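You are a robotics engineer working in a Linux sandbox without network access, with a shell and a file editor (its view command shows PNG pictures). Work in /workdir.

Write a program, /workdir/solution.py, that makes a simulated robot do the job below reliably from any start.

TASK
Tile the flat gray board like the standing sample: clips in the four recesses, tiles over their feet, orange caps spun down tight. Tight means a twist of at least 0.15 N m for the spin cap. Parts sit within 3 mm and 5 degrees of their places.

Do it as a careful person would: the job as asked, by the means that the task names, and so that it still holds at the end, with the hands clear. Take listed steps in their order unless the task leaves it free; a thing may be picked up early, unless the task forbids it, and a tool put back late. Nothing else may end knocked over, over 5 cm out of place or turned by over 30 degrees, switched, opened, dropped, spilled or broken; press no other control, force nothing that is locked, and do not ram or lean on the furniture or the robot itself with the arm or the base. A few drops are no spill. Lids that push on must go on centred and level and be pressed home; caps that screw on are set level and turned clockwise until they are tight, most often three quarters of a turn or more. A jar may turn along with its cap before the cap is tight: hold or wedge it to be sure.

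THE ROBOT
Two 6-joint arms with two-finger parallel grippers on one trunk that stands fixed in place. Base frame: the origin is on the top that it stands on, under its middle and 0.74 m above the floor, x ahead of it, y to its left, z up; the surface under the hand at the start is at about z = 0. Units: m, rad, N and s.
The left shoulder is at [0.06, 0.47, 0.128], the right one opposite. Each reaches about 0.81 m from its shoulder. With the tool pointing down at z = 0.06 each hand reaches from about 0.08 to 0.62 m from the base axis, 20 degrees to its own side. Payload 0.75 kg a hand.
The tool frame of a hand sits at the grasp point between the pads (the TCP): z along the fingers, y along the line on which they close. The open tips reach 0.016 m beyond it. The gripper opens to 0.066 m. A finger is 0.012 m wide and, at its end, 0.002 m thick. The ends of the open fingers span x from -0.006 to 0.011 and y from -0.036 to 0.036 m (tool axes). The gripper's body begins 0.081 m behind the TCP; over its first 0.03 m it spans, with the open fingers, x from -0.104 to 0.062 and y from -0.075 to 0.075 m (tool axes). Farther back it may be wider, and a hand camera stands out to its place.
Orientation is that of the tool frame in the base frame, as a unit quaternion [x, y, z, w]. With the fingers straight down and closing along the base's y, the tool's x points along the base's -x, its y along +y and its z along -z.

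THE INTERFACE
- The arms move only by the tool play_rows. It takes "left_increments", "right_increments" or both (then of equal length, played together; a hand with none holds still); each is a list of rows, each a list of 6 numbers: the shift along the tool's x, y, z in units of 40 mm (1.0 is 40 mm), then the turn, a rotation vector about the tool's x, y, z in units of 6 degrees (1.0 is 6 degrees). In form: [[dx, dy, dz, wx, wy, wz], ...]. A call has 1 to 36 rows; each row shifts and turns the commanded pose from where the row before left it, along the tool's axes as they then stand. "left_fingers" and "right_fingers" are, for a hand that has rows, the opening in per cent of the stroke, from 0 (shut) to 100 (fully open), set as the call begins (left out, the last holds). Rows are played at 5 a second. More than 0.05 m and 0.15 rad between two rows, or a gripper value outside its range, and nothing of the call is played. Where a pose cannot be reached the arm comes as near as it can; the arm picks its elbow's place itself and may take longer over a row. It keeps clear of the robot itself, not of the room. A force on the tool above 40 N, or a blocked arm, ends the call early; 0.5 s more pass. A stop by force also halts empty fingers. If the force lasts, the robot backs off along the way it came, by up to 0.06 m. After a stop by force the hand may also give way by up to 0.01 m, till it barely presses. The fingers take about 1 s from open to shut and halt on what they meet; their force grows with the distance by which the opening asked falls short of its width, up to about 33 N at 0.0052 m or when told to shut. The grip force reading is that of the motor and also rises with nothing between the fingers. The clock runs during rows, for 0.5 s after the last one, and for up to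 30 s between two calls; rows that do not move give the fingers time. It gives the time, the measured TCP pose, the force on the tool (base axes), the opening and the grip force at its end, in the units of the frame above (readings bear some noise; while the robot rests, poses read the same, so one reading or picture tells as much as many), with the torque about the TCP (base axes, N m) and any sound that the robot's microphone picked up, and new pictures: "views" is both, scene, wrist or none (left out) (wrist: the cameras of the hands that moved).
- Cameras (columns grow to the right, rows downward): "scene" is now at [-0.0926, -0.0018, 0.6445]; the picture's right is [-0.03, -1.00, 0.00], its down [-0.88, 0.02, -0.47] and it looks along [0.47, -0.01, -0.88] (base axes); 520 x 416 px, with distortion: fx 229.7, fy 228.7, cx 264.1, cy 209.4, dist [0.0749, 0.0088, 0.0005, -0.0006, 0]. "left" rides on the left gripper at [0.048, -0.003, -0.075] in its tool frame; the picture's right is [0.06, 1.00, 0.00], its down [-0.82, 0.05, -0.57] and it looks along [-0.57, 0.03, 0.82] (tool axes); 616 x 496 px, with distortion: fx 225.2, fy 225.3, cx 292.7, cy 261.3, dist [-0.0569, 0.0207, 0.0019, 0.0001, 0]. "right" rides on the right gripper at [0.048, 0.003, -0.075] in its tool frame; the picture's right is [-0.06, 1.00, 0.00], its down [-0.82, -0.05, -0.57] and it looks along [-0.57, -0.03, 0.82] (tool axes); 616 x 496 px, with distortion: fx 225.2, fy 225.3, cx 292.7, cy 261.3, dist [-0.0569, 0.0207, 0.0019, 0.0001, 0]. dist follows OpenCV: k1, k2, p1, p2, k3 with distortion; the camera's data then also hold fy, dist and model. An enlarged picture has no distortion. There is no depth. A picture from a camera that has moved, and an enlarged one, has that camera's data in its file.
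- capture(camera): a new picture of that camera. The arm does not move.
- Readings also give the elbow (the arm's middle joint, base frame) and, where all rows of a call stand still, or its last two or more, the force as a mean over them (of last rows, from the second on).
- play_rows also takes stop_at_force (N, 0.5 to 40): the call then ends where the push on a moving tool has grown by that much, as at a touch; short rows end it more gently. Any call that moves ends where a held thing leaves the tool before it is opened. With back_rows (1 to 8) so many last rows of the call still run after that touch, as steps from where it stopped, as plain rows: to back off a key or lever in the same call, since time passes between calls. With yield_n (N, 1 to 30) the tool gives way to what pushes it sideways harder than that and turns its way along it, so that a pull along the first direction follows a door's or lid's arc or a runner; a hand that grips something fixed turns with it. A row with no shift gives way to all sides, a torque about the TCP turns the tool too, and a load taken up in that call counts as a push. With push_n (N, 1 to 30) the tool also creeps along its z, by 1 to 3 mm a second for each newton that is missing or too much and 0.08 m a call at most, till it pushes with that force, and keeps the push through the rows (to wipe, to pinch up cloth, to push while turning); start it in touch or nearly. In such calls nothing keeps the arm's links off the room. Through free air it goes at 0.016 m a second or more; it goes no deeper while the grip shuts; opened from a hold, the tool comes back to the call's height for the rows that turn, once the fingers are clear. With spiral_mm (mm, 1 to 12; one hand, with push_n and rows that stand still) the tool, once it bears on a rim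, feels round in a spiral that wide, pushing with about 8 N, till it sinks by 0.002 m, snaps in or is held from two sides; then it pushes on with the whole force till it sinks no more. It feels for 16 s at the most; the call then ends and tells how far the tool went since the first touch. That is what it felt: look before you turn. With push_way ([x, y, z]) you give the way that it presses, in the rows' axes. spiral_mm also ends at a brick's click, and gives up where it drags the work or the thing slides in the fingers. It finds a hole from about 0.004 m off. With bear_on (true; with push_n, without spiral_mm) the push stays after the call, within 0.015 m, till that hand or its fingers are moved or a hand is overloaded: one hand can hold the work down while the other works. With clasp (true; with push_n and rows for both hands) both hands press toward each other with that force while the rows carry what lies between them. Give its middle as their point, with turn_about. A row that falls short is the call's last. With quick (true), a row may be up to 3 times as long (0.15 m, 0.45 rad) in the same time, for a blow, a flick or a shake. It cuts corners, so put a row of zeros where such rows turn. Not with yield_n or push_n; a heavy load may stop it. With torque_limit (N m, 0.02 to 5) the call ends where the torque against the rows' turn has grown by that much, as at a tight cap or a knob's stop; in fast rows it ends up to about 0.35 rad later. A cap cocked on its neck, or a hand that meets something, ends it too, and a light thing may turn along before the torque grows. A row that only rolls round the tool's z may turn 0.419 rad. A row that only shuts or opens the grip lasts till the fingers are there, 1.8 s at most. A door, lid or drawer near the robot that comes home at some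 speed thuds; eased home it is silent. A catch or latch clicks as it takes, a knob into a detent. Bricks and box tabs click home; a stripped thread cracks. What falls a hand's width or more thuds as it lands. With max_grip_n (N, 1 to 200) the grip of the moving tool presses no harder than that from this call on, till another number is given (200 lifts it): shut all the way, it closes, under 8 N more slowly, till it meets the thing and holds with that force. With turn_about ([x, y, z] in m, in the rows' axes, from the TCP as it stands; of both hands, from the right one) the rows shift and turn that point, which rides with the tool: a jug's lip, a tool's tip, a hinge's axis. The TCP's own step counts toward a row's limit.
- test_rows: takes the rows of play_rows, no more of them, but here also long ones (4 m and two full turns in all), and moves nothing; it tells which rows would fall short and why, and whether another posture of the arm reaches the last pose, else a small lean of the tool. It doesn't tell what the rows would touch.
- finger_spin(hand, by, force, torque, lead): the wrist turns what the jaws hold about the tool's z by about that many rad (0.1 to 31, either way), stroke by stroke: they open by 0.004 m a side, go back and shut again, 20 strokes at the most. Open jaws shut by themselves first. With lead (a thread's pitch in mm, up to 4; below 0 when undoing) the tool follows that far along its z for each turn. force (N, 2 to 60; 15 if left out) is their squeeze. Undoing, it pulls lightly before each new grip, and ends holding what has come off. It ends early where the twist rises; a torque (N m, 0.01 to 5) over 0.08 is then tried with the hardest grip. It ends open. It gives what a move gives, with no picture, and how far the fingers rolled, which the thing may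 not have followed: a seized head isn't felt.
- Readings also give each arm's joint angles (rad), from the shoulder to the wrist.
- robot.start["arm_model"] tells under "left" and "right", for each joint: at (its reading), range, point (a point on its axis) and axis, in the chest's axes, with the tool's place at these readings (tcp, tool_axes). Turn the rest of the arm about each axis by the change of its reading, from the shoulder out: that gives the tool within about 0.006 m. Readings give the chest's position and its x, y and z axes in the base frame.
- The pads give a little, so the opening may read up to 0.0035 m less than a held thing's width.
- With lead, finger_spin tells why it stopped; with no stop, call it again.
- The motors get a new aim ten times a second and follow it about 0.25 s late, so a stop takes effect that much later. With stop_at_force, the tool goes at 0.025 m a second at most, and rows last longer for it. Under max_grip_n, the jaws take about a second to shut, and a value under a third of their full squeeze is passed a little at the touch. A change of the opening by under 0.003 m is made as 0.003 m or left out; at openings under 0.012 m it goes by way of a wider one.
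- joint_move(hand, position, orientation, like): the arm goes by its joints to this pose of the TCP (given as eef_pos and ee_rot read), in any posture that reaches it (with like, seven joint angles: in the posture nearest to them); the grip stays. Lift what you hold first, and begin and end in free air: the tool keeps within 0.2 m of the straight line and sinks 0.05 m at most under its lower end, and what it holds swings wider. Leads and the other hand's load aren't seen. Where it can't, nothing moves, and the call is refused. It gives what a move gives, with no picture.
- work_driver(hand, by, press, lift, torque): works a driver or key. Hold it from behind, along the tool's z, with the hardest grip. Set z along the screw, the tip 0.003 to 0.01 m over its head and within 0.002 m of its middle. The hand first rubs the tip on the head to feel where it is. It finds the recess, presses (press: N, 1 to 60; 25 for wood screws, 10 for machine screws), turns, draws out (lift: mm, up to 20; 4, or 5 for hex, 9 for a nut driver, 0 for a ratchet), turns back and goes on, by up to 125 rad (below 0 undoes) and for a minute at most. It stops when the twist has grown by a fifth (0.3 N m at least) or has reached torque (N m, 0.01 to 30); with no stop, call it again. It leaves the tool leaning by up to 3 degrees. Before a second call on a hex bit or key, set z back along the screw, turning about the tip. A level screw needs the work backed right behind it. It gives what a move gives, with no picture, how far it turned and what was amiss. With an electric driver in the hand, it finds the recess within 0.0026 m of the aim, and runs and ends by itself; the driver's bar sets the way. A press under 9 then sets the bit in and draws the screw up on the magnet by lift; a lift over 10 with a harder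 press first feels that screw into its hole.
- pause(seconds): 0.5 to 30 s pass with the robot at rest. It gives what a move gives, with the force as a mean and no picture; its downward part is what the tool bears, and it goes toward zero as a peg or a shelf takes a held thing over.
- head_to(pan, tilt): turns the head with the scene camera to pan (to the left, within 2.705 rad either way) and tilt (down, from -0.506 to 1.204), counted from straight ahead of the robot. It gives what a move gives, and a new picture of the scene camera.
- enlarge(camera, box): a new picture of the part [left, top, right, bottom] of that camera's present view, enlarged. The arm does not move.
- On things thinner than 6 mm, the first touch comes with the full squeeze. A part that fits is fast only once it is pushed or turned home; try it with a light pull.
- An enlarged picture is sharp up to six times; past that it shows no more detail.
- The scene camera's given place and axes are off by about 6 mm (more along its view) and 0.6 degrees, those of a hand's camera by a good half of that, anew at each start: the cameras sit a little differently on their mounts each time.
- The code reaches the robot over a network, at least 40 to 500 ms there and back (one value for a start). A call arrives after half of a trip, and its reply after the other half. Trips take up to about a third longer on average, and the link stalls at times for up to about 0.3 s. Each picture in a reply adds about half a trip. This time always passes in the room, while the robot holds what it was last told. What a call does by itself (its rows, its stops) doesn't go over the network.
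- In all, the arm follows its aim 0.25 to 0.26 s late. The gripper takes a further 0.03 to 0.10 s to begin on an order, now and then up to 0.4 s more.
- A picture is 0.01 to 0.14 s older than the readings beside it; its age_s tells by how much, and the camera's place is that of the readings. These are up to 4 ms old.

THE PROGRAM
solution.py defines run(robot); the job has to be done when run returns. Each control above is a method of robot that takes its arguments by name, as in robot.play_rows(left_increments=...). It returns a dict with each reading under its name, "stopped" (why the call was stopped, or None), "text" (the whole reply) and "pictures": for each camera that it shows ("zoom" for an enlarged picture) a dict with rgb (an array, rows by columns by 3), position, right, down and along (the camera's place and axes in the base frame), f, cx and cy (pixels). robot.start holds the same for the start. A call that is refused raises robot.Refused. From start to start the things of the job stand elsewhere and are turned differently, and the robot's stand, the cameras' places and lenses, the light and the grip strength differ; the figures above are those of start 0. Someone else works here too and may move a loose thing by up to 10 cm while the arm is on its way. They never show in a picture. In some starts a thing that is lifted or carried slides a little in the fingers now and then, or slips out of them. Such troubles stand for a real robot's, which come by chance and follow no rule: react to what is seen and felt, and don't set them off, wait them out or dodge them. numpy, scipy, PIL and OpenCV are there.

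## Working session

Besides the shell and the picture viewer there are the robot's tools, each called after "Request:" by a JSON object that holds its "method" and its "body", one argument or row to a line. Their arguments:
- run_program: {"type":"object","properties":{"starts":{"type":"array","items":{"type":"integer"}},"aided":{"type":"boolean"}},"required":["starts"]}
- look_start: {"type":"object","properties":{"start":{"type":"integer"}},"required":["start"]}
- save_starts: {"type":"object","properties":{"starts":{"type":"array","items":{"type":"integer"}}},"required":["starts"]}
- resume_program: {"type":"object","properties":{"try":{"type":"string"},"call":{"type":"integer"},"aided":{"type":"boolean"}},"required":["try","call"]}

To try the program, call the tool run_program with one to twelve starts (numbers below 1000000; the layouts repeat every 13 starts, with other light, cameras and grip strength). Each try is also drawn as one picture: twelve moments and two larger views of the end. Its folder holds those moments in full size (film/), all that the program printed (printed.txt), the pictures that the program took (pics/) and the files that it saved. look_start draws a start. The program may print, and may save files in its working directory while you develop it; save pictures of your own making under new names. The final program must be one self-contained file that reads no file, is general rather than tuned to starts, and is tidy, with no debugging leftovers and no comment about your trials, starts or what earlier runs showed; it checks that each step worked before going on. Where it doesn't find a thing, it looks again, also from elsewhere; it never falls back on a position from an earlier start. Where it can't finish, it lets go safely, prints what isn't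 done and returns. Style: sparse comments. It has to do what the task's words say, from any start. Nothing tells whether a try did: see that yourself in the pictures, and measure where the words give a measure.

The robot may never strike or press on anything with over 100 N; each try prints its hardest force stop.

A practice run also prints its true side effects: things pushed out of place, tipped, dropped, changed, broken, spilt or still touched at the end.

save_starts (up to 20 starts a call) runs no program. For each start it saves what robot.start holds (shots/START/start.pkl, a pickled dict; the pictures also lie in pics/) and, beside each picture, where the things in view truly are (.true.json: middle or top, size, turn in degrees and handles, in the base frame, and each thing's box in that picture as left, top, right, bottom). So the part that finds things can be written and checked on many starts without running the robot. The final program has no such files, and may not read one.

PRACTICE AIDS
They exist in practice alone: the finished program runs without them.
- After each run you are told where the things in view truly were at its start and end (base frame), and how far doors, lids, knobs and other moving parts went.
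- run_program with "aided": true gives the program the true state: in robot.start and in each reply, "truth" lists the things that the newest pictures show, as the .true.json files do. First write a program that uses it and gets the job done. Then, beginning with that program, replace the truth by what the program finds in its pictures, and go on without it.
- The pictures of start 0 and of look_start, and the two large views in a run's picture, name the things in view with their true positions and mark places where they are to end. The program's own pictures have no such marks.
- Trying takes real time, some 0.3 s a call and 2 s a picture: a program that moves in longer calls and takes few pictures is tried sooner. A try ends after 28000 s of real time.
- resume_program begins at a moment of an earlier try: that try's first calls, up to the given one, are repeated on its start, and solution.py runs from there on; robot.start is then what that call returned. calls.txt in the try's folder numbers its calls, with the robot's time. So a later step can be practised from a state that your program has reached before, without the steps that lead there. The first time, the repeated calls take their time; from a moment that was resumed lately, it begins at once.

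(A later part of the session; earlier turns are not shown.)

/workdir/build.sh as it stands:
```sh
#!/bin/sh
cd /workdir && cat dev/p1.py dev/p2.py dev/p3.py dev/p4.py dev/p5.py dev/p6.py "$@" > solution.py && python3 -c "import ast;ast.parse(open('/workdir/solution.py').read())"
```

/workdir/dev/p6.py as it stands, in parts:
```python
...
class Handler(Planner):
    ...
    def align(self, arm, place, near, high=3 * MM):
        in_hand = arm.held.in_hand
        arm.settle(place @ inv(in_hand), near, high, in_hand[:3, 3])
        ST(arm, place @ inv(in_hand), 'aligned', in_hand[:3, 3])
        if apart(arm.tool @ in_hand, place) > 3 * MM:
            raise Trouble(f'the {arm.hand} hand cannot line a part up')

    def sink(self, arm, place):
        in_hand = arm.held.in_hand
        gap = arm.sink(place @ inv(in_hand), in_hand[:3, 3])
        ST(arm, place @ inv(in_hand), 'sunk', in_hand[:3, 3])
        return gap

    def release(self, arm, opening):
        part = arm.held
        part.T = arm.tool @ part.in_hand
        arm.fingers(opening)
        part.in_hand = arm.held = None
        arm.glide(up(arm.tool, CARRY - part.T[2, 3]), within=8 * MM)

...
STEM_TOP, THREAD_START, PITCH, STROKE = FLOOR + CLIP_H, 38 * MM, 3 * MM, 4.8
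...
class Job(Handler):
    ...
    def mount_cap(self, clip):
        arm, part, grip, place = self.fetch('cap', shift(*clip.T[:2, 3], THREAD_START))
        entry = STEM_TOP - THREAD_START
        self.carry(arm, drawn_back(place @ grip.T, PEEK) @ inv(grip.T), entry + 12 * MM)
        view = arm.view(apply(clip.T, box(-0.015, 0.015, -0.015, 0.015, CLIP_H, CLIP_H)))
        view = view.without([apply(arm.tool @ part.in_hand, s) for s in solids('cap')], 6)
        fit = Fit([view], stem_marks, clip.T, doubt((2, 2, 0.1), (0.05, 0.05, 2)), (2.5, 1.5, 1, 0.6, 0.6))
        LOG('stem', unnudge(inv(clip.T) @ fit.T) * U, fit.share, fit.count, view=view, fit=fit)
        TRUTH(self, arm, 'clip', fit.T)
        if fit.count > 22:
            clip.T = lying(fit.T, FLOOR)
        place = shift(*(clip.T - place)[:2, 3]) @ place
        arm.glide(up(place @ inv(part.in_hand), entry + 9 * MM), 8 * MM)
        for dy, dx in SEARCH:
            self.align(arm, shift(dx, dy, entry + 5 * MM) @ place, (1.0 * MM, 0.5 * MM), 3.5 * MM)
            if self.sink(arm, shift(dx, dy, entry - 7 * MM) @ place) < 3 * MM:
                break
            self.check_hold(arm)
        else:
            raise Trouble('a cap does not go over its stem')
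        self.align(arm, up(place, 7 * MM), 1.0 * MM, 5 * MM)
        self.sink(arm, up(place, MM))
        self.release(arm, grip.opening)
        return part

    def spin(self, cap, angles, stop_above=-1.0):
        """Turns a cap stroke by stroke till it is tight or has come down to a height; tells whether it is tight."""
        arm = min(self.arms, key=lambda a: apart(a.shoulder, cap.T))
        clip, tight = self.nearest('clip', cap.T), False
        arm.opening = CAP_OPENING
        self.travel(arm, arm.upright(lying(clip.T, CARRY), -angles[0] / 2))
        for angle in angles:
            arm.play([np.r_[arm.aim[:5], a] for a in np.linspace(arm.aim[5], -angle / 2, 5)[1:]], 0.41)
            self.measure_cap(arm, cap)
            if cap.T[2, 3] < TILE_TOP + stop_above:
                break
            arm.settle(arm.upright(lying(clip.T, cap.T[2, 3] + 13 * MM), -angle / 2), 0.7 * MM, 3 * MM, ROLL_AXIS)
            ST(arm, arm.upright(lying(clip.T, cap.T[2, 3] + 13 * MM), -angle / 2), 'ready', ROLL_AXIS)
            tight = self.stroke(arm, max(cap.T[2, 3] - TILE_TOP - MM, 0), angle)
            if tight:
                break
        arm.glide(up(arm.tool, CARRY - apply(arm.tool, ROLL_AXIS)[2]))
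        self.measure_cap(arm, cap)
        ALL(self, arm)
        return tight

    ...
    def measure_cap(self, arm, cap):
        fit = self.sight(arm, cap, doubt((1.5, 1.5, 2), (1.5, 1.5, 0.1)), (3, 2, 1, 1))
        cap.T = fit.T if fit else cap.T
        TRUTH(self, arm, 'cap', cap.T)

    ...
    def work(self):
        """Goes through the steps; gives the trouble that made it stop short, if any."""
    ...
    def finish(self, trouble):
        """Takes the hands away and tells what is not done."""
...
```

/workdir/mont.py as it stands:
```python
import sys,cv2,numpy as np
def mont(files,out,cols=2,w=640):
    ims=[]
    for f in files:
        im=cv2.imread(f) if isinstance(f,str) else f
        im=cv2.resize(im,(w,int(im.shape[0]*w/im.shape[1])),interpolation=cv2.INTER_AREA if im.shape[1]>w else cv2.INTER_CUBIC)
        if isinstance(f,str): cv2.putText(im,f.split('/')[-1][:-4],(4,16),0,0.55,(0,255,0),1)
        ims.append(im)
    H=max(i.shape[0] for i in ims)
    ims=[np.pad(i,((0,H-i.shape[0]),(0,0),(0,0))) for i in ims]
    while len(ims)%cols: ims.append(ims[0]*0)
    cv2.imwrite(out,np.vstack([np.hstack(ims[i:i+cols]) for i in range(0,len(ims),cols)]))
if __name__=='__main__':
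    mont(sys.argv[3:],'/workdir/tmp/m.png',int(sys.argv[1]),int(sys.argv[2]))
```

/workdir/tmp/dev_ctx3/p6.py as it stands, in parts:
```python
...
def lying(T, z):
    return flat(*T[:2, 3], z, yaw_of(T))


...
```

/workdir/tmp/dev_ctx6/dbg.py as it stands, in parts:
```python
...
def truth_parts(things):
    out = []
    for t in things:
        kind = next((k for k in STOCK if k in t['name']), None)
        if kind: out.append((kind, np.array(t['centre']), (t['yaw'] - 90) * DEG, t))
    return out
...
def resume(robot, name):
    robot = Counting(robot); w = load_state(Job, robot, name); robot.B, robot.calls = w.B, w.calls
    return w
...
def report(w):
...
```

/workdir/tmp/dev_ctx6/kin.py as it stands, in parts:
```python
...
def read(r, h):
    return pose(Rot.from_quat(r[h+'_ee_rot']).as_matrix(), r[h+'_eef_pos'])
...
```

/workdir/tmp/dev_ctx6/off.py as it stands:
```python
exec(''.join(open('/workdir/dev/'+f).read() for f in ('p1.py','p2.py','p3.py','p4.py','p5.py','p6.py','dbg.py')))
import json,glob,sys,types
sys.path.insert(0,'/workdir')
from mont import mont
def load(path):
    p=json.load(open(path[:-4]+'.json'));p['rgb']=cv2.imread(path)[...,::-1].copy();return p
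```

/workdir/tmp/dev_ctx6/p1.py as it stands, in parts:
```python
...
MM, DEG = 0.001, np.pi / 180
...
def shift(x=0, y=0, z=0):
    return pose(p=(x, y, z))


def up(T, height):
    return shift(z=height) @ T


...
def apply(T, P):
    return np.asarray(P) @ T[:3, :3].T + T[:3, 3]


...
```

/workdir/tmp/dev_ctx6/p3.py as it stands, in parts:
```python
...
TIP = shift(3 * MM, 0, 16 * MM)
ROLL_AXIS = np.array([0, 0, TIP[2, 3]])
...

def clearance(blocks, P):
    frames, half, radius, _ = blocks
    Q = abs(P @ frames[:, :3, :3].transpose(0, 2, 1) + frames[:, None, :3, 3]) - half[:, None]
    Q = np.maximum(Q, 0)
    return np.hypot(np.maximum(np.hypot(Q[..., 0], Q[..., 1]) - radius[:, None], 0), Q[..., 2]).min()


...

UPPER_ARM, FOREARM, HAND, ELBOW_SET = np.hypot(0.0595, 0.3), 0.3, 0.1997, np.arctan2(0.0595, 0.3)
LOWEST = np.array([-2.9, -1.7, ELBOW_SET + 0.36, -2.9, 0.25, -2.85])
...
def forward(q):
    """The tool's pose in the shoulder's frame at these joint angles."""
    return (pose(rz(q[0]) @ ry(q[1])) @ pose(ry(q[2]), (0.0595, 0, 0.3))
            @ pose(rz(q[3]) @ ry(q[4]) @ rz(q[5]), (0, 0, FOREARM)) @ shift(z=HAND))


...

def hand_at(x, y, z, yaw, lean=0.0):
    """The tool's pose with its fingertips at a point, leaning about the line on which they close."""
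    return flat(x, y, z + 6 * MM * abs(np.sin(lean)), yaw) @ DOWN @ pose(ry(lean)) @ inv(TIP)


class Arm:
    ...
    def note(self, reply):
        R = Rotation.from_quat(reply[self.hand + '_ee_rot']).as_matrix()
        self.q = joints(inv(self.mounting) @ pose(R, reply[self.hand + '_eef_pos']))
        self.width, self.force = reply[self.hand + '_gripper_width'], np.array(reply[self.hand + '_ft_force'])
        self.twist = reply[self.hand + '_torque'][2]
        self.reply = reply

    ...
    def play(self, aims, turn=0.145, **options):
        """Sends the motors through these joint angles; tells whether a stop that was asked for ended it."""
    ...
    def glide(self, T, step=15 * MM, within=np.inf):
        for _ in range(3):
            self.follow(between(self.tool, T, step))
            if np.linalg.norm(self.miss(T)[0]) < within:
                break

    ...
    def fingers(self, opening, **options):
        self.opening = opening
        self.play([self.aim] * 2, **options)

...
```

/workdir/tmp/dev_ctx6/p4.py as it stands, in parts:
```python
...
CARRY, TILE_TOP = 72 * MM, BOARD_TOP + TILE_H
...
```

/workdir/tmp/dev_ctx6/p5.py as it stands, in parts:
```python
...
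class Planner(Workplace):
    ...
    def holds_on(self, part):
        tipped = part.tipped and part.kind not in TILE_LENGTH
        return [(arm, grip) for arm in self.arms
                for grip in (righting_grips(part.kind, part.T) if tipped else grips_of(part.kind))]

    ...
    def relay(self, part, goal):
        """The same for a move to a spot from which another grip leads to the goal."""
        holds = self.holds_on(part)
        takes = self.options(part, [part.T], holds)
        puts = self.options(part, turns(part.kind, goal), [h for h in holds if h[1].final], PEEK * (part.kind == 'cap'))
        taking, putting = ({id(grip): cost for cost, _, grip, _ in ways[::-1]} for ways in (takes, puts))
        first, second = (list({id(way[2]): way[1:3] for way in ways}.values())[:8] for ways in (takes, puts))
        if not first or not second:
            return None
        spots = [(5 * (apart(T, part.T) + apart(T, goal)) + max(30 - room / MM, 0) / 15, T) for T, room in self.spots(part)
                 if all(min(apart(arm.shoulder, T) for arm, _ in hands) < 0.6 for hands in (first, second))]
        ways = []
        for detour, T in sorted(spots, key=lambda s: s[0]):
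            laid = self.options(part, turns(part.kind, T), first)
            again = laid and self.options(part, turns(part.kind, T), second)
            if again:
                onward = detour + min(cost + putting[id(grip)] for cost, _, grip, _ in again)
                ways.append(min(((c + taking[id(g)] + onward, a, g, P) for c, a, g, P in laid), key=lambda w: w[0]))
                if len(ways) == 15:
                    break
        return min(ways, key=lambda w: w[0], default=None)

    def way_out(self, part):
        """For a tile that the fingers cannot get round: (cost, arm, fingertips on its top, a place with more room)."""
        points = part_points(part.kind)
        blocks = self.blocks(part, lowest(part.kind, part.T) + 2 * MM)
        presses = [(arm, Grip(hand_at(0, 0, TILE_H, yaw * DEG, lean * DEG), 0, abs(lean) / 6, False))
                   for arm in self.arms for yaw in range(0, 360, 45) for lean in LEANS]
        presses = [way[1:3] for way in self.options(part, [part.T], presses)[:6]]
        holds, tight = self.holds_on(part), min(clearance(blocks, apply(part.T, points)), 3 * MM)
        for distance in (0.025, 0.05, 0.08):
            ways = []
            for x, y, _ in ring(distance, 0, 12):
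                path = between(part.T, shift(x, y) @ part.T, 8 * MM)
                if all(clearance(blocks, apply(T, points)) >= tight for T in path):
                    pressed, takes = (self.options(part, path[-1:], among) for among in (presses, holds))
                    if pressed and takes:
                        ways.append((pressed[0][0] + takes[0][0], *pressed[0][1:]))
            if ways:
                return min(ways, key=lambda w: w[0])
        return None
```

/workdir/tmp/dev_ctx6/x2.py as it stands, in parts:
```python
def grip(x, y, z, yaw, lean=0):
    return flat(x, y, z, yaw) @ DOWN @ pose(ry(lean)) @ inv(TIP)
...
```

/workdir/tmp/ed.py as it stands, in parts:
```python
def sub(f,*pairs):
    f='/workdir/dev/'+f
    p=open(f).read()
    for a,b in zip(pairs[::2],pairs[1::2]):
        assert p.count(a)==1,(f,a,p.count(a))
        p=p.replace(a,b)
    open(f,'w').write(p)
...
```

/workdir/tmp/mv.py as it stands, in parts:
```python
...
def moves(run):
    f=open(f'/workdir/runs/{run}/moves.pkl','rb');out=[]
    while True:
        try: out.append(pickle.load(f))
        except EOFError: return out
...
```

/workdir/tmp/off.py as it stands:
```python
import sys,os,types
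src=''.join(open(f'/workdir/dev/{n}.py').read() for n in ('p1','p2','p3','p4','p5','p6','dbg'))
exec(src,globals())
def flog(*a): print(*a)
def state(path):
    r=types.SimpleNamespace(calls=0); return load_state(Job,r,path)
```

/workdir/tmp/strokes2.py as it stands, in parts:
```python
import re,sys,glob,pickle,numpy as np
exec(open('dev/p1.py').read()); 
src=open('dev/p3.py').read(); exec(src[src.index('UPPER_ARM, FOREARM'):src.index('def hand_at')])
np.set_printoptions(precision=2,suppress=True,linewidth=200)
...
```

```bash
cd /workdir && cat > dev/x16.py <<'EOF'


def run(robot):
    w = resume(robot, '/workdir/runs/036_start139/state775.pkl')
    M = []
    with open('/workdir/runs/036_start139/moves.pkl', 'rb') as h:
        while True:
            try: M.append(pickle.load(h))
            except EOFError: break
    def show(tag, a):
        seen = {}
        for cam in ('scene', a.hand):
            for k, c, y, t in truth_parts(w.robot.capture(camera=cam)['truth']):
                c = (c - w.robot.B) * 1000
                if abs(c[0]) < 100 and 20 < c[1] < 100 or k == 'white': seen['%s(%d,%d,%d)' % (k, *c.round())] = 1
        print(tag, a.hand[0], (a.tool @ TIP)[:3, 3].round(3) * 1000, a.force, *sorted(seen))
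    for m in M:
        if 789 <= m['call'] <= 800:
            a = w.arms[m['hand'] == 'right']
            a.aim, a.q, a.sag = m['before']; a.opening = m['opening']
            a.play(list(m['aims']), 0.41 if m['call'] == 800 else 0.145)
            if m['call'] >= 797: show(m['call'], a)
EOF
./build.sh dev/dbg.py dev/x16.py; sed -n '208,242p' runs/036_start139/log.txt | grep -v "inspect\|CHECKP" | sed 's/  */ /g' | cut -c1-150; sed -n 797,801p runs/036_start139/calls.txt
```

```text
 STEP 2 lay_long white 0.062 0
 clear white [71.61 0.51 16.43] tilt 0 right tool tilt 14
#67 sight white False [ 0.7 -1.22 0.04 0.12 -0.03 0.15] share 1.00 n 134 colour 0.57 seen 0.48
#68 sight white False [-0.14 0.19 0.06 -0.13 -0.01 0.01] share 1.00 n 133 colour 0.19 seen 0.44
 grasp r c347 t 617.4 [72.92 1.76 23.9 ] [ 0.75 2.29 3.42 -0.3 0.25 0.14] F [-4.5 -5.3 -0.9] w 65.5 
#69 sight white True [ 0.04 0.56 -0.19 0.17 0. 0.1 ] share 1.00 n 133 colour 0.00 seen 0.00
 aside white [-200. 0. 0.] tilt 0
#70 sight white True [ 0.03 -0.01 -0.16 0.13 0.08 -0.08] share 0.95 n 127 colour 0.00 seen 0.00
 sunk r c356 t 633.0 [-200.77 -0.56 0.45] [-0.77 -0.56 0.45 0.24 -0.1 0.23] F [-0.9 0.5 -1.5] w 57.7 
 STEP 2 lay_long white 0.062 0
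 fetch white [-200.77 -0.56 0. ] right direct [74.49 0. 16. ] lean -7 y 0 cost 2.7
#72 sight white False [-0.07 -1.61 0.64 0.16 -0.01 0.06] share 1.00 n 153 colour 0.36 seen 0.50
#73 sight white False [-3.38 -0.68 0.42 -0.04 0.02 -1.39] share 0.20 n 29 colour 0.16 seen 0.50
 TROUBLE a white part is no longer in its place
 trace white [-214.15 85.78]
#74 fallen white [-209.61 87.77 -0.71] tilt 1 share 0.88 n 451 colour 0.93 agree 0.49
#75 fallen white [-209.61 87.77 -0.71] tilt 1 share 0.88 n 451 colour 0.93 agree 0.49
#76 fallen white [-209.61 87.77 -0.71] tilt 1 share 0.88 n 451 colour 0.93 agree 0.49
 TRUTH white [-210. 87. 5.] yaw 0 tilt 0 [0.0, 0.01] {} est [-209.61 87.77 -0.71] 0.2
 STEP 2 lay_long white 0.062 0
797 1431.5 s play_rows
798 1439.0 s play_rows
799 1444.8 s play_rows
800 1446.5 s play_rows
801 1446.8 s enlarge
```

Request:
{"method": "resume_program", "body": {
  "try": "036_start139",
  "call": 788,
  "aided": true
}}

```text
start 139: the program ran to its end; ended at 1450 s after 20 calls; force stops 0; side effects: none; picture: runs/038_start139/film.png
truly, at the start (base frame, m): red half tile middle [0.285, -0.409, 0.005], turned 178.0 degrees; yellow half tile middle [0.195, -0.218, 0.005], turned -21.0 degrees; white long tile middle [0.129, 0.287, 0.005], turned 13.0 degrees; white long tile middle [0.443, 0.362, 0.005], turned -69.0 degrees; leveling clip middle [0.183, -0.085, 0.022], turned -45.0 degrees; leveling clip middle [0.427, -0.554, 0.022], turned 167.0 degrees; leveling clip middle [0.523, -0.419, 0.022], turned 124.0 degrees; leveling clip middle [0.451, -0.334, 0.022], turned -116.0 degrees; spin cap middle [0.454, 0.071, 0.013], turned -120.0 degrees; spin cap middle [0.356, -0.192, 0.013], turned 72.0 degrees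; spin cap middle [0.451, -0.185, 0.013], turned 147.0 degrees; spin cap middle [0.453, -0.272, 0.013], turned 71.0 degrees; green half tile middle [0.255, -0.315, 0.005], turned 0.0 degrees; grey long tile middle [0.325, 0.31, 0.005], turned -90.0 degrees
truly, at the end (base frame, m): red half tile middle [0.32, 0.061, 0.021], turned 90.0 degrees; yellow half tile middle [0.32, -0.061, 0.021], turned 89.0 degrees; white long tile middle [0.259, 0.0, 0.021], turned -90.0 degrees; white long tile middle [0.383, 0.0, 0.021], turned -91.0 degrees; leveling clip middle [0.351, 0.07, 0.035], turned -92.0 degrees; leveling clip middle [0.289, 0.069, 0.035], turned -90.0 degrees; spin cap middle [0.351, 0.07, 0.039], turned -6.0 degrees; spin cap middle [0.289, 0.069, 0.051], turned -71.0 degrees; spin cap middle [0.35, -0.07, 0.039], turned 161.0 degrees; spin cap middle [0.289, -0.069, 0.039], turned 71.0 degrees; grey long tile middle [0.325, 0.31, 0.005], turned -90.0 degrees; green half tile middle [0.255, -0.315, 0.005], turned 0.0 degrees
797 r [-31.  75.  80.] [-2.2 -4.7 -1.5] cap(-31,69,51) cap(31,70,39) clip(-31,69,35) clip(31,70,35) red(0,61,21) white(-61,0,21) white(63,0,21)
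798 r [ -18. -506.  206.] [ 3.1 -0.2  0.1] cap(-31,69,51) cap(31,70,39) clip(-31,69,35) clip(31,70,35) red(0,61,21) white(-61,0,21) white(63,0,21)
799 l [-26.  70.  72.] [-0.1  1.   0.3] cap(-31,69,51) cap(31,70,39) clip(-31,69,35) clip(31,70,35) red(0,61,21) white(-61,0,21) white(63,0,21)
800 l [-26.  70.  72.] [-0.7  2.5 -0.1] cap(-31,69,51) cap(31,70,39) clip(-31,69,35) clip(31,70,35) red(0,61,21) white(-61,0,21) white(63,0,21)
```

```bash
cd /workdir && cat > dev/x17.py <<'EOF'


def run(robot):
    seen = {}
    for cam in ('scene', 'left', 'right'):
        for k, c, y, t in truth_parts(robot.capture(camera=cam)['truth']):
            c = (c - [0.32, 0, 0]) * 1000
            if abs(c[0]) < 100 and abs(c[1]) < 100: seen['%s(%d,%d,%d)' % (k, *c.round())] = 1
    print(*sorted(seen))
EOF
./build.sh dev/dbg.py dev/x17.py
```

```text
(no output)
```

Request:
{"method": "resume_program", "body": {
  "try": "036_start139",
  "call": 797,
  "aided": true
}}

```text
start 139: the program ran to its end; ended at 1433 s after 3 calls; force stops 0; side effects: none; picture: runs/039_start139/film.png
truly, at the start (base frame, m): red half tile middle [0.285, -0.409, 0.005], turned 178.0 degrees; yellow half tile middle [0.195, -0.218, 0.005], turned -21.0 degrees; white long tile middle [0.129, 0.287, 0.005], turned 13.0 degrees; white long tile middle [0.443, 0.362, 0.005], turned -69.0 degrees; leveling clip middle [0.183, -0.085, 0.022], turned -45.0 degrees; leveling clip middle [0.427, -0.554, 0.022], turned 167.0 degrees; leveling clip middle [0.523, -0.419, 0.022], turned 124.0 degrees; leveling clip middle [0.451, -0.334, 0.022], turned -116.0 degrees; spin cap middle [0.454, 0.071, 0.013], turned -120.0 degrees; spin cap middle [0.356, -0.192, 0.013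], turned 72.0 degrees; spin cap middle [0.451, -0.185, 0.013], turned 147.0 degrees; spin cap middle [0.453, -0.272, 0.013], turned 71.0 degrees; green half tile middle [0.255, -0.315, 0.005], turned 0.0 degrees; grey long tile middle [0.325, 0.31, 0.005], turned -90.0 degrees
truly, at the end (base frame, m): red half tile middle [0.324, 0.061, 0.023], turned 91.0 degrees; yellow half tile middle [0.321, -0.061, 0.023], turned 90.0 degrees; white long tile middle [0.259, -0.001, 0.022], turned -89.0 degrees; white long tile middle [0.385, 0.0, 0.024], turned -92.0 degrees; leveling clip middle [0.354, 0.07, 0.037], turned -92.0 degrees; leveling clip middle [0.289, 0.07, 0.035], turned -90.0 degrees; leveling clip middle [0.29, -0.07, 0.036], turned -90.0 degrees; leveling clip middle [0.351, -0.07, 0.037], turned -93.0 degrees; spin cap middle [0.354, 0.07, 0.041], turned -5.0 degrees; spin cap middle [0.289, 0.07, 0.051], turned -66.0 degrees; spin cap middle [0.351, -0.07, 0.041], turned 162.0 degrees; spin cap middle [0.29, -0.07, 0.04], turned 72.0 degrees; grey long tile middle [0.325, 0.31, 0.005], turned -90.0 degrees; green half tile middle [0.255, -0.315, 0.005], turned 0.0 degrees
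cap(-30,-70,40) cap(-31,70,51) cap(31,-70,41) cap(34,70,41) clip(-30,-70,36) clip(-31,70,35) clip(31,-70,37) clip(34,70,37) red(4,61,23) white(-61,-1,22) white(65,0,24) yellow(1,-61,23)
```

Request:
{"method": "resume_program", "body": {
  "try": "036_start139",
  "call": 795,
  "aided": true
}}

```text
start 139: the program ran to its end; ended at 1429 s after 3 calls; force stops 0; side effects: tl cap1 is still touched; picture: runs/040_start139/film.png
truly, at the start (base frame, m): red half tile middle [0.285, -0.409, 0.005], turned 178.0 degrees; yellow half tile middle [0.195, -0.218, 0.005], turned -21.0 degrees; white long tile middle [0.129, 0.287, 0.005], turned 13.0 degrees; white long tile middle [0.443, 0.362, 0.005], turned -69.0 degrees; leveling clip middle [0.183, -0.085, 0.022], turned -45.0 degrees; leveling clip middle [0.427, -0.554, 0.022], turned 167.0 degrees; leveling clip middle [0.523, -0.419, 0.022], turned 124.0 degrees; leveling clip middle [0.451, -0.334, 0.022], turned -116.0 degrees; spin cap middle [0.454, 0.071, 0.013], turned -120.0 degrees; spin cap middle [0.356, -0.192, 0.013], turned 72.0 degrees; spin cap middle [0.451, -0.185, 0.013], turned 147.0 degrees; spin cap middle [0.453, -0.272, 0.013], turned 71.0 degrees; green half tile middle [0.255, -0.315, 0.005], turned 0.0 degrees; grey long tile middle [0.325, 0.31, 0.005], turned -90.0 degrees
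truly, at the end (base frame, m): red half tile middle [0.324, 0.061, 0.023], turned 91.0 degrees; yellow half tile middle [0.321, -0.061, 0.023], turned 90.0 degrees; white long tile middle [0.259, -0.001, 0.022], turned -89.0 degrees; white long tile middle [0.385, 0.0, 0.024], turned -92.0 degrees; leveling clip middle [0.354, 0.07, 0.037], turned -92.0 degrees; leveling clip middle [0.289, 0.07, 0.035], turned -90.0 degrees; leveling clip middle [0.29, -0.07, 0.036], turned -90.0 degrees; spin cap middle [0.354, 0.07, 0.041], turned -5.0 degrees; spin cap middle [0.289, 0.07, 0.051], turned -65.0 degrees; spin cap middle [0.351, -0.07, 0.041], turned 162.0 degrees; spin cap middle [0.29, -0.07, 0.04], turned 72.0 degrees; grey long tile middle [0.325, 0.31, 0.005], turned -90.0 degrees; green half tile middle [0.255, -0.315, 0.005], turned 0.0 degrees
cap(-30,-70,40) cap(-31,70,51) cap(31,-70,41) cap(34,70,41) clip(-30,-70,36) clip(-31,70,35) clip(34,70,37) red(4,61,23) white(-61,-1,22) white(65,0,24) yellow(1,-61,23)
```

```bash
cd /workdir; grep -n "^CAP_H\|CLIP_H\b.*=\|RECESS_DEPTH.*=" dev/p2.py; grep -n "def solids" -A14 dev/p2.py
```

```text
5:BOARD_TOP, RAIL_TOP, RECESS_DEPTH = 16 * MM, 21 * MM, 3 * MM
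7:TILE_W, TILE_H, CLIP_H, CAP_H = 58 * MM, 10 * MM, 43 * MM, 26 * MM
16:def solids(kind):
17-    """Corner points of a part's convex pieces. A tile's length and a stem's width run along y."""
18-    if kind == 'clip':
19-        return [box(-18, 18, -12, 12, 0, 3) * MM, box(-1, 1, -5, 5, 3, 42.7) * MM]
20-    if kind == 'cap':
21-        return [np.vstack([ring(18, 0), ring(18, 1.5), ring(13, 8)]) * MM,
22-                np.vstack([ring(13.5, 8), ring(13.5, 26)]) * MM]
23-    half = TILE_LENGTH[kind] / 2
24-    return [box(-TILE_W / 2, TILE_W / 2, -half, half, 0, TILE_H)]
25-
26-
27-def corners(kind, T=np.eye(4)):
28-    return apply(T, np.vstack(solids(kind)))
29-
30-
```

Request:
{"method": "resume_program", "body": {
  "try": "036_start139",
  "call": 794,
  "aided": true
}}

```text
start 139: the program ran to its end; ended at 1428 s after 3 calls; force stops 0; side effects: tl cap1 is still touched; picture: runs/041_start139/film.png
truly, at the start (base frame, m): red half tile middle [0.285, -0.409, 0.005], turned 178.0 degrees; yellow half tile middle [0.195, -0.218, 0.005], turned -21.0 degrees; white long tile middle [0.129, 0.287, 0.005], turned 13.0 degrees; white long tile middle [0.443, 0.362, 0.005], turned -69.0 degrees; leveling clip middle [0.183, -0.085, 0.022], turned -45.0 degrees; leveling clip middle [0.427, -0.554, 0.022], turned 167.0 degrees; leveling clip middle [0.523, -0.419, 0.022], turned 124.0 degrees; leveling clip middle [0.451, -0.334, 0.022], turned -116.0 degrees; spin cap middle [0.454, 0.071, 0.013], turned -120.0 degrees; spin cap middle [0.356, -0.192, 0.013], turned 72.0 degrees; spin cap middle [0.451, -0.185, 0.013], turned 147.0 degrees; spin cap middle [0.453, -0.272, 0.013], turned 71.0 degrees; green half tile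 middle [0.255, -0.315, 0.005], turned 0.0 degrees; grey long tile middle [0.325, 0.31, 0.005], turned -90.0 degrees
truly, at the end (base frame, m): red half tile middle [0.32, 0.061, 0.021], turned 90.0 degrees; yellow half tile middle [0.32, -0.061, 0.021], turned 89.0 degrees; white long tile middle [0.259, 0.0, 0.021], turned -90.0 degrees; white long tile middle [0.383, 0.0, 0.021], turned -91.0 degrees; leveling clip middle [0.351, 0.07, 0.035], turned -92.0 degrees; leveling clip middle [0.29, 0.07, 0.035], turned -90.0 degrees; leveling clip middle [0.289, -0.069, 0.035], turned -91.0 degrees; spin cap middle [0.351, 0.07, 0.039], turned -6.0 degrees; spin cap middle [0.289, 0.071, 0.06], turned -74.0 degrees; spin cap middle [0.35, -0.07, 0.039], turned 161.0 degrees; spin cap middle [0.289, -0.069, 0.039], turned 71.0 degrees; grey long tile middle [0.325, 0.31, 0.005], turned -90.0 degrees; green half tile middle [0.255, -0.315, 0.005], turned 0.0 degrees
cap(-31,-69,39) cap(-31,71,60) cap(30,-70,39) cap(31,70,39) clip(-30,70,35) clip(-31,-69,35) clip(31,70,35) red(0,61,21) white(-61,0,21) white(63,0,21) yellow(0,-61,21)
```

```bash
cd /workdir && cat > dev/x16.py <<'EOF'


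def run(robot):
    w = resume(robot, '/workdir/runs/036_start139/state775.pkl')
    M = []
    with open('/workdir/runs/036_start139/moves.pkl', 'rb') as h:
        while True:
            try: M.append(pickle.load(h))
            except EOFError: break
    def show(tag, a):
        seen = {}
        for cam in ('scene', a.hand):
            for k, c, y, t in truth_parts(w.robot.capture(camera=cam)['truth']):
                c = (c - w.robot.B) * 1000
                if abs(c[0]) < 100 and 20 < c[1] < 100: seen['%s(%d,%d,%d)y%dt%d' % (k, *c.round(), t['yaw'], t['tilt'])] = 1
        print(tag, (a.tool @ TIP)[:3, 3].round(4) * 1000, a.force, '%.1f' % (a.width * 1000), *sorted(s for s in seen if '(-' in s or 'red' in s))
    m = next(m for m in M if m['call'] == 795)
    a = w.arms[1]
    a.aim, a.q, a.sag = m['before']; a.opening = m['opening']
    first = a.aim
    for k in (0.6, 0.7, 0.8, 0.85, 0.9, 0.95, 1.0, 1.1, 1.2, 1.4):
        a.play([first + k * (m['aims'][-1] - first)])
        show(k, a)
EOF
./build.sh dev/dbg.py dev/x16.py; grep -h -A1 "^    sunk" runs/03[136]_start*/log.txt | grep -B1 "sight cap False" | grep sunk | sed 's/[][]/ /g' | awk '{print $8}' | sort -n | awk '{a[NR]=$1} END {print NR; for(i=0;i<=20;i++) printf "%s ", a[int(1+i*(NR-1)/20)]}'
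```

```text
122
37.82 38.12 38.28 38.41 38.5 38.54 38.6 38.65 38.69 38.77 38.81 38.87 38.96 38.98 39.07 39.16 39.27 39.41 39.5 39.55 41.82 
```

Request:
{"method": "resume_program", "body": {
  "try": "036_start139",
  "call": 794,
  "aided": true
}}

```text
start 139: the program ran to its end; ended at 1447 s after 30 calls; force stops 0; side effects: tl cap1 is still touched; picture: runs/042_start139/film.png
truly, at the start (base frame, m): red half tile middle [0.285, -0.409, 0.005], turned 178.0 degrees; yellow half tile middle [0.195, -0.218, 0.005], turned -21.0 degrees; white long tile middle [0.129, 0.287, 0.005], turned 13.0 degrees; white long tile middle [0.443, 0.362, 0.005], turned -69.0 degrees; leveling clip middle [0.183, -0.085, 0.022], turned -45.0 degrees; leveling clip middle [0.427, -0.554, 0.022], turned 167.0 degrees; leveling clip middle [0.523, -0.419, 0.022], turned 124.0 degrees; leveling clip middle [0.451, -0.334, 0.022], turned -116.0 degrees; spin cap middle [0.454, 0.071, 0.013], turned -120.0 degrees; spin cap middle [0.356, -0.192, 0.013], turned 72.0 degrees; spin cap middle [0.451, -0.185, 0.013], turned 147.0 degrees; spin cap middle [0.453, -0.272, 0.013], turned 71.0 degrees; green half tile middle [0.255, -0.315, 0.005], turned 0.0 degrees; grey long tile middle [0.325, 0.31, 0.005], turned -90.0 degrees
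truly, at the end (base frame, m): red half tile middle [0.32, 0.061, 0.021], turned 90.0 degrees; yellow half tile middle [0.32, -0.061, 0.021], turned 89.0 degrees; white long tile middle [0.259, 0.0, 0.021], turned -90.0 degrees; white long tile middle [0.383, 0.0, 0.021], turned -91.0 degrees; leveling clip middle [0.351, 0.07, 0.035], turned -92.0 degrees; leveling clip middle [0.289, 0.071, 0.034], turned -90.0 degrees; leveling clip middle [0.289, -0.069, 0.035], turned -91.0 degrees; spin cap middle [0.351, 0.07, 0.039], turned -6.0 degrees; spin cap middle [0.289, 0.07, 0.051], turned -72.0 degrees; spin cap middle [0.35, -0.07, 0.039], turned 161.0 degrees; spin cap middle [0.289, -0.069, 0.039], turned 71.0 degrees; grey long tile middle [0.325, 0.31, 0.005], turned -90.0 degrees; green half tile middle [0.255, -0.315, 0.005], turned 0.0 degrees
0.6 [-30.3  75.6  55.9] [2.1 4.6 1.3] 25.8 cap(-31,71,57)y-74t1 clip(-30,71,35)y-89t0 red(0,61,21)y90t0
0.7 [-30.8  75.   54.2] [3.  5.9 0.1] 25.8 cap(-31,70,55)y-74t1 clip(-30,71,35)y-89t0 red(0,61,21)y90t0
0.8 [-30.7  75.1  54. ] [2.5 5.4 0.8] 25.8 cap(-31,71,54)y-74t1 clip(-30,71,35)y-89t0 red(0,61,21)y90t0
0.85 [-30.6  75.5  54. ] [1.5 5.9 0.8] 25.8 cap(-31,71,54)y-73t1 cap(-31,71,55)y-73t1 clip(-30,71,35)y-89t0 red(0,61,21)y90t0
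0.9 [-30.7  75.4  53.9] [0.8 4.3 0.1] 25.8 cap(-31,71,54)y-73t1 clip(-30,71,35)y-89t0 red(0,61,21)y90t0
0.95 [-30.7  75.3  53.8] [2. 4. 0.] 25.8 cap(-31,71,54)y-73t1 clip(-30,71,35)y-89t0 red(0,61,21)y90t0
1.0 [-30.7  75.2  53.8] [0.5 2.7 0.4] 25.8 cap(-31,71,54)y-73t1 clip(-30,71,35)y-89t0 red(0,61,21)y90t0
1.1 [-30.8  75.2  53.8] [0.6 1.4 0.6] 25.8 cap(-31,71,54)y-73t1 clip(-30,71,35)y-89t0 red(0,61,21)y90t0
1.2 [-30.5  75.5  53.8] [1.9 3.4 1.5] 25.8 cap(-31,71,54)y-73t1 clip(-30,71,35)y-89t0 red(0,61,21)y90t0
1.4 [-30.9  75.1  50. ] [2.7 6.9 3.5] 25.5 cap(-31,71,51)y-72t1 clip(-31,71,34)y-90t1 red(0,61,21)y90t0
```

```bash
cd /workdir && cat > dev/x16.py <<'EOF'


def run(robot):
    w = resume(robot, '/workdir/runs/036_start139/state775.pkl')
    M = []
    with open('/workdir/runs/036_start139/moves.pkl', 'rb') as h:
        while True:
            try: M.append(pickle.load(h))
            except EOFError: break
    def show(tag, a):
        seen = {}
        for cam in ('scene', a.hand):
            for k, c, y, t in truth_parts(w.robot.capture(camera=cam)['truth']):
                c = (c - w.robot.B) * 1000
                if abs(c[0]) < 100 and 20 < c[1] < 100: seen['%s(%d,%d,%d)y%dt%d' % (k, *c.round(), t['yaw'], t['tilt'])] = 1
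        print(tag, (a.tool @ TIP)[:3, 3].round(4) * 1000, a.force, '%.1f' % (a.width * 1000), *sorted(s for s in seen if '(-' in s or 'red' in s))
    m = next(m for m in M if m['call'] == 795)
    a = w.arms[1]
    a.aim, a.q, a.sag = m['before']; a.opening = m['opening']
    a.fingers(0.05); show('let go', a)
    a.glide(up(a.tool, 0.03)); show('up', a)
    cap = next(p for p in w.parts if p.kind == 'cap' and not p.done); cap.T = shift(-0.031, 0.07, 0.038)
    w.arms[0].note(a.reply)
    w.spin(cap, [STROKE] * 2); show('spun', w.arms[0])
EOF
./build.sh dev/dbg.py dev/x16.py
```

```text
(no output)
```

Request:
{"method": "resume_program", "body": {
  "try": "036_start139",
  "call": 794,
  "aided": true
}}

```text
start 139: the program ran to its end; ended at 1486 s after 32 calls; force stops 0; side effects: none; picture: runs/043_start139/film.png
truly, at the start (base frame, m): red half tile middle [0.285, -0.409, 0.005], turned 178.0 degrees; yellow half tile middle [0.195, -0.218, 0.005], turned -21.0 degrees; white long tile middle [0.129, 0.287, 0.005], turned 13.0 degrees; white long tile middle [0.443, 0.362, 0.005], turned -69.0 degrees; leveling clip middle [0.183, -0.085, 0.022], turned -45.0 degrees; leveling clip middle [0.427, -0.554, 0.022], turned 167.0 degrees; leveling clip middle [0.523, -0.419, 0.022], turned 124.0 degrees; leveling clip middle [0.451, -0.334, 0.022], turned -116.0 degrees; spin cap middle [0.454, 0.071, 0.013], turned -120.0 degrees; spin cap middle [0.356, -0.192, 0.013], turned 72.0 degrees; spin cap middle [0.451, -0.185, 0.013], turned 147.0 degrees; spin cap middle [0.453, -0.272, 0.013], turned 71.0 degrees; green half tile middle [0.255, -0.315, 0.005], turned 0.0 degrees; grey long tile middle [0.325, 0.31, 0.005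], turned -90.0 degrees
truly, at the end (base frame, m): red half tile middle [0.321, 0.061, 0.021], turned 91.0 degrees; yellow half tile middle [0.32, -0.061, 0.021], turned 89.0 degrees; white long tile middle [0.259, 0.0, 0.021], turned -90.0 degrees; white long tile middle [0.383, 0.0, 0.021], turned -91.0 degrees; leveling clip middle [0.351, 0.07, 0.035], turned -92.0 degrees; leveling clip middle [0.29, 0.069, 0.035], turned -90.0 degrees; leveling clip middle [0.289, -0.069, 0.035], turned -91.0 degrees; leveling clip middle [0.35, -0.07, 0.035], turned -93.0 degrees; spin cap middle [0.351, 0.07, 0.039], turned -6.0 degrees; spin cap middle [0.29, 0.069, 0.046], turned 98.0 degrees; spin cap middle [0.35, -0.07, 0.039], turned 162.0 degrees; spin cap middle [0.289, -0.069, 0.039], turned 71.0 degrees; grey long tile middle [0.325, 0.31, 0.005], turned -90.0 degrees; green half tile middle [0.255, -0.315, 0.005], turned 0.0 degrees
let go [-29.9  75.4  59.1] [-0.7 -0.7 -0.3] 49.9 cap(-30,70,51)y-72t0 clip(-30,70,35)y-90t0 red(0,61,21)y90t0
up [-31.3  75.9  88.3] [-3.1 -6.9 -2. ] 49.9 cap(-30,70,51)y-72t0 clip(-30,70,35)y-90t0 red(0,61,21)y90t0
spun [-24.8  65.5  65.2] [ 0.3 -0.2 -2.4] 40.3 cap(-30,69,46)y98t0 clip(-30,69,35)y-90t0 red(1,61,21)y91t0
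```

```bash
cd /workdir && cat > tmp/anch.py <<'EOF'
import re,sys,glob,pickle,numpy as np
exec(open('dev/p1.py').read()); 
src=open('dev/p3.py').read(); exec(src[src.index('UPPER_ARM, FOREARM'):src.index('def hand_at')])
np.set_printoptions(precision=1,suppress=True,linewidth=200)
rows=[]
for f in sorted(glob.glob('runs/036_start*/moves.pkl')):
    M=[]
    with open(f,'rb') as h:
        while True:
            try: M.append(pickle.load(h))
            except EOFError: break
    p=lambda q: (forward(q)@shift(z=0.016))[:3,3]*1000
    for a,b in zip(M,M[1:]):
        if a['hand']==b['hand'] and b['call']==a['call']+2 and a['opening']==0.04 and len(a['aims'])==2 and len(b['aims'])<5 and abs(b['before'][2]).max()==0:
            rows.append(np.r_[p(b['before'][1])-p(a['q']), p(b['q'])-p(a['q'])])
R=np.array(rows); print(len(R)); print(np.percentile(R,[0,5,25,50,75,95,100],axis=0))
EOF
python3 tmp/anch.py; W=150 ./lg.sh 036_start132 "DISPLACED" 9 1; W=150 ./lg.sh 036_start130 "EASE OFF" 9 14 | grep -v "sight\|^ [-0-9]"
```

```text
53
[[-0.8 -1.1 -4.  -4.  -4.7 13.3]
 [-0.6 -0.8 -3.8 -3.5 -4.2 14.2]
 [-0.5 -0.4 -3.2 -2.8 -3.2 16.9]
 [-0.3  0.4 -2.8 -2.3  2.5 18.7]
 [-0.2  0.7 -2.1 -2.1  3.5 21.7]
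 [ 0.1  1.  -1.3 -1.1  4.4 24.6]
 [ 0.1  1.3 -1.2 -0.7  4.8 27.4]]
 TRUTH cap [-32. 71. 39.] yaw 68 tilt 0 [0.026, 0.052] {} est [-32.25 70.84 26.84] 60.0
 ALL r(0,61)-1 y(0,-62)0 w(-62,0)0 w(63,-1)-1 c(30,71)0 c(-32,71)-1 c(31,-70)-3 c(-31,-70)-3
 creep [-62.49 0.07] yaw -0.4 share 1.00 n 92
 creep [62.43 -0.62] yaw -0.7 share 1.00 n 118
CHECKPOINT 715 1196.5 cpu 53
#132 inspect cap [-31.88 71.74] yaw 60.0 share 0.52 n 32
#133 inspect cap [-31.47 74.08] yaw 59.8 share 0.59 n 38
#134 inspect cap [-32.14 74.29] yaw 59.5 share 0.54 n 34
#135 inspect cap [-32.36 71.41] yaw 60.0 share 0.56 n 35
 DISPLACED cap
 inspect cap [-31.17 -70.12] yaw 59.9 share 1.00 n 63
 !! c648 play_rows stopped in row 16 (left hand): the torque grew by the amount asked; the commanded pose is now the measured one []
 turned l c648 t 997.9 [30.69 -69.76 42.53] F [-2.4 2.5 -4.2] w 25.3 stopped in row 16 (left hand): the torque grew by the amount asked; the commanded
 twist [0.0, -0.19, 0.26, 0.23, 0.21, 0.28, 0.29, 0.31]
 TRUTH cap [31. -70. 39.] yaw -9 tilt 0 [0.026, 0.052] {} est [30.48 -69.7 27.78] 0.1
 ALL r(1,60)1 y(0,-61)0 w(64,0)1 w(-63,1)0 c(31,-70)-4 c(31,71)1 c(-31,-70)-3 c(-31,71)0
 creep [-62.56 0.62] yaw -0.3 share 1.00 n 96
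 creep [64.19 0.03] yaw 0.7 share 1.00 n 118
 EASE OFF
 TRUTH cap [31. 71. 39.] yaw 55 tilt 0 [0.026, 0.052] {} est [31.2 71.06 27.51] -59.9
 ready l c668 t 1023.1 [29.41 70.24 41.07] [-0.25 -0.48 0.56 0.03 0.15 0.08] F [2.7 -1.4 0.7] w 40.2 
 turned l c670 t 1031.9 [29.87 70.93 41.3 ] F [2.5 -1.5 3.3] w 25.3 
 TRUTH cap [30. 71. 40.] yaw -6 tilt 0 [0.027, 0.053] {} est [28.99 71.1 27.82] -59.9
 ALL r(0,60)2 y(-1,-61)0 w(63,0)1 w(-63,1)0 c(30,-70)-3 c(30,71)1 c(-31,-70)-2 c(-31,71)0
 TRUTH cap [30. -70. 39.] yaw -9 tilt 0 [0.026, 0.052] {} est [30.42 -69.56 27.84] 0.1
 ready l c679 t 1043.4 [30.97 -70.69 38.61] [-0.45 -0.35 -2.23 0.29 0.19 -0.21] F [0.4 -0.7 1.5] w 40.3 
 turned l c681 t 1052.4 [30.91 -70.14 38.86] F [1.1 0.7 5.5] w 25.3 
```

```bash
cd /workdir && python3 mont.py 4 400 runs/036_start132/v13[2-5].jpg; grep -n "def cap_marks" -A14 dev/p2.py; grep -h "inspect cap" runs/03[136]_start*/log.txt | sed 's/.*share//' | awk '{print $1}' | sort -n | head -30 | tr '\n' ' '
```

```text
225:def cap_marks(view, T):
226-    eye = apply(inv(T), view.T[:3, 3])
227-    flange = circle(18 * MM, 0, 48)
228-    flange[:, 2] = 1.5 * MM * (flange[:, 6:9] @ eye < 18 * MM)
229-    body = apply(T, np.vstack([ring(14, 8), ring(14, 26)]) * MM)
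230-    return [(view, circle(6 * MM, CAP_H, 32), view.rgb[..., 0]), (view.without([body]), flange, view.rgb)]
231-
232-
233-def tile_marks(kind, crowded):
234-    """A tile's top edges; close to other things, only edges that lead away from its own colour count."""
235-    half = TILE_LENGTH[kind] / 2
236-    rim = np.vstack(rectangle(0, 0, TILE_H, TILE_W / 2 - 0.5 * MM, half - 0.7 * MM, 20, int(half / 1.5 / MM)))
237-    return lambda view, T: [(view, rim, view.shade(kind) if crowded else view.rgb)]
238-
239-
0.52 0.54 0.55 0.56 0.57 0.59 0.74 0.75 0.77 0.77 0.80 0.81 0.81 0.81 0.81 0.81 0.81 0.81 0.81 0.82 0.82 0.82 0.82 0.85 0.87 0.89 0.90 0.90 0.90 0.90 
```

View /workdir/tmp/m.png

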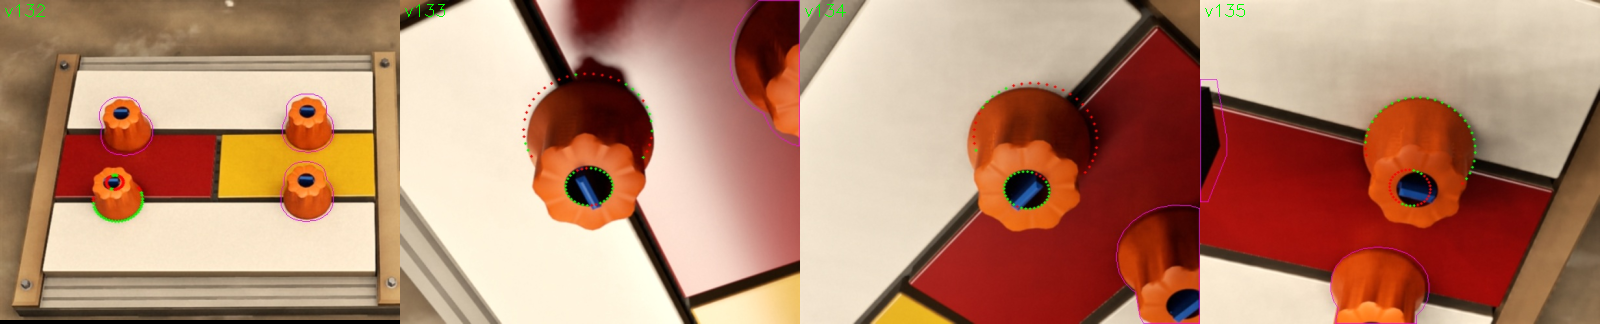

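```bash
cd /workdir/tmp && python3 - <<'EOF'
from ed import *
sub('p3.py',"""def clearance(blocks, P):
    frames, half, radius, _ = blocks
    Q = abs(P @ frames[:, :3, :3].transpose(0, 2, 1) + frames[:, None, :3, 3]) - half[:, None]
    Q = np.maximum(Q, 0)
    return np.hypot(np.maximum(np.hypot(Q[..., 0], Q[..., 1]) - radius[:, None], 0), Q[..., 2]).min()
""","""def gaps_to(blocks, P):
    frames, half, radius, _ = blocks
    Q = abs(P @ frames[:, :3, :3].transpose(0, 2, 1) + frames[:, None, :3, 3]) - half[:, None]
    Q = np.maximum(Q, 0)
    return np.hypot(np.maximum(np.hypot(Q[..., 0], Q[..., 1]) - radius[:, None], 0), Q[..., 2]).min(1)


def clearance(blocks, P):
    return gaps_to(blocks, P).min()
""")
sub('p5.py',"""        holds, tight = self.holds_on(part), min(clearance(blocks, apply(part.T, points)), 3 * MM)
        for distance in (0.025, 0.05, 0.08):
""","""        holds = self.holds_on(part)
        least = np.minimum(gaps_to(blocks, apply(up(part.T, -3 * MM), points)) / 3, 3 * MM)  # nil for what it rests on
        for distance in (0.025, 0.05, 0.08, 0.12):
""","if all(clearance(blocks, apply(T, points)) >= tight for T in path):","if all((gaps_to(blocks, apply(T, points)) >= least).all() for T in path):")
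sub('p6.py',"""        self.align(arm, up(place, 7 * MM), 1.0 * MM, 5 * MM)
        self.sink(arm, up(place, MM))
        self.release(arm, grip.opening)
""","""        self.align(arm, up(place, 8 * MM), 1.0 * MM, 5 * MM)
        self.sink(arm, up(place, 5 * MM))  # a cap that meets the thread while held jolts the clip and the tiles
        self.release(arm, grip.opening)
        part.T = place
""","cap.T = fit.T if fit else cap.T","cap.T = lying(fit.T, fit.T[2, 3]) if fit else cap.T",
"arm.glide(up(arm.tool, CARRY - apply(arm.tool, ROLL_AXIS)[2]))","arm.glide(up(arm.tool, CARRY - apply(arm.tool, ROLL_AXIS)[2]), within=8 * MM)")
EOF
cd /workdir; cat > dev/x15.py <<'EOF'


def run(robot):
    w = resume(robot, '/workdir/runs/036_start136/state367.pkl')
    w.finish(w.work())
    report(w)
EOF
./build.sh dev/dbg.py dev/x15.py && python3 tmp/names.py; cat > tmp/o1.py <<'EOF'
exec(open('/workdir/tmp/off.py').read())
w=state('/workdir/runs/036_start136/state367.pkl')
part=[p for p in w.parts if p.kind=='white' and not p.done][0]
way=w.way_out(part); print(way and (way[0],way[1].hand,way[3][:3,3]*1000))
EOF
python3 tmp/o1.py
```

```text
undefined set()
self attrs undefined set()
unused ['st', 'truth_of', 'run', 'seat_clip', 'lay_half', 'lay_long', 'cap_clip', 'MOVES']
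(np.float64(7.187076126410606), 'left', array([-62.09, 130.72,  20.5 ]))
```

Request:
{"method": "resume_program", "body": {
  "try": "036_start136",
  "call": 367,
  "aided": true
}}

```text
start 136: the program ran to its end; ended at 1545 s after 673 calls; force stops 0; side effects: none; picture: runs/044_start136/film.png
truly, at the start (base frame, m): red half tile middle [0.25, -0.489, 0.005], turned 64.0 degrees; yellow half tile middle [0.188, -0.184, 0.005], turned 127.0 degrees; white long tile middle [0.134, 0.216, 0.005], turned -82.0 degrees; white long tile middle [0.502, 0.281, 0.005], turned 135.0 degrees; leveling clip middle [0.456, -0.036, 0.022], turned -157.0 degrees; leveling clip middle [0.525, -0.497, 0.022], turned 124.0 degrees; leveling clip middle [0.321, -0.216, 0.022], turned -25.0 degrees; leveling clip middle [0.496, -0.365, 0.022], turned -87.0 degrees; spin cap middle [0.136, 0.04, 0.013], turned 72.0 degrees; spin cap middle [0.062, -0.304, 0.013], turned 63.0 degrees; spin cap middle [0.458, -0.102, 0.013], turned -56.0 degrees; spin cap middle [0.618, -0.271, 0.013], turned 148.0 degrees; grey long tile middle [0.325, 0.31, 0.005], turned -90.0 degrees; green half tile middle [0.255, -0.315, 0.005], turned 0.0 degrees
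truly, at the end (base frame, m): red half tile middle [0.32, 0.061, 0.021], turned -90.0 degrees; yellow half tile middle [0.319, -0.059, 0.021], turned -90.0 degrees; white long tile middle [0.382, 0.001, 0.021], turned -90.0 degrees; white long tile middle [0.259, 0.001, 0.021], turned 90.0 degrees; leveling clip middle [0.289, -0.07, 0.035], turned 88.0 degrees; leveling clip middle [0.35, 0.071, 0.035], turned 90.0 degrees; leveling clip middle [0.289, 0.07, 0.035], turned 86.0 degrees; leveling clip middle [0.35, -0.071, 0.035], turned -90.0 degrees; spin cap middle [0.35, 0.071, 0.039], turned 106.0 degrees; spin cap middle [0.289, 0.07, 0.039], turned -100.0 degrees; spin cap middle [0.289, -0.07, 0.039], turned 173.0 degrees; spin cap middle [0.35, -0.071, 0.039], turned 172.0 degrees; grey long tile middle [0.325, 0.31, 0.005], turned -90.0 degrees; green half tile middle [0.255, -0.315, 0.005], turned 0.0 degrees
c654 cap_clip stopped in row 9 (right hand): the held thing left the tool; the commanded pose is now the measured one
c685 cap_clip stopped in row 8 (right hand): the held thing left the tool; the commanded pose is now the measured one
c733 cap_clip a cap went tight too early
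displaced white
ease off
```

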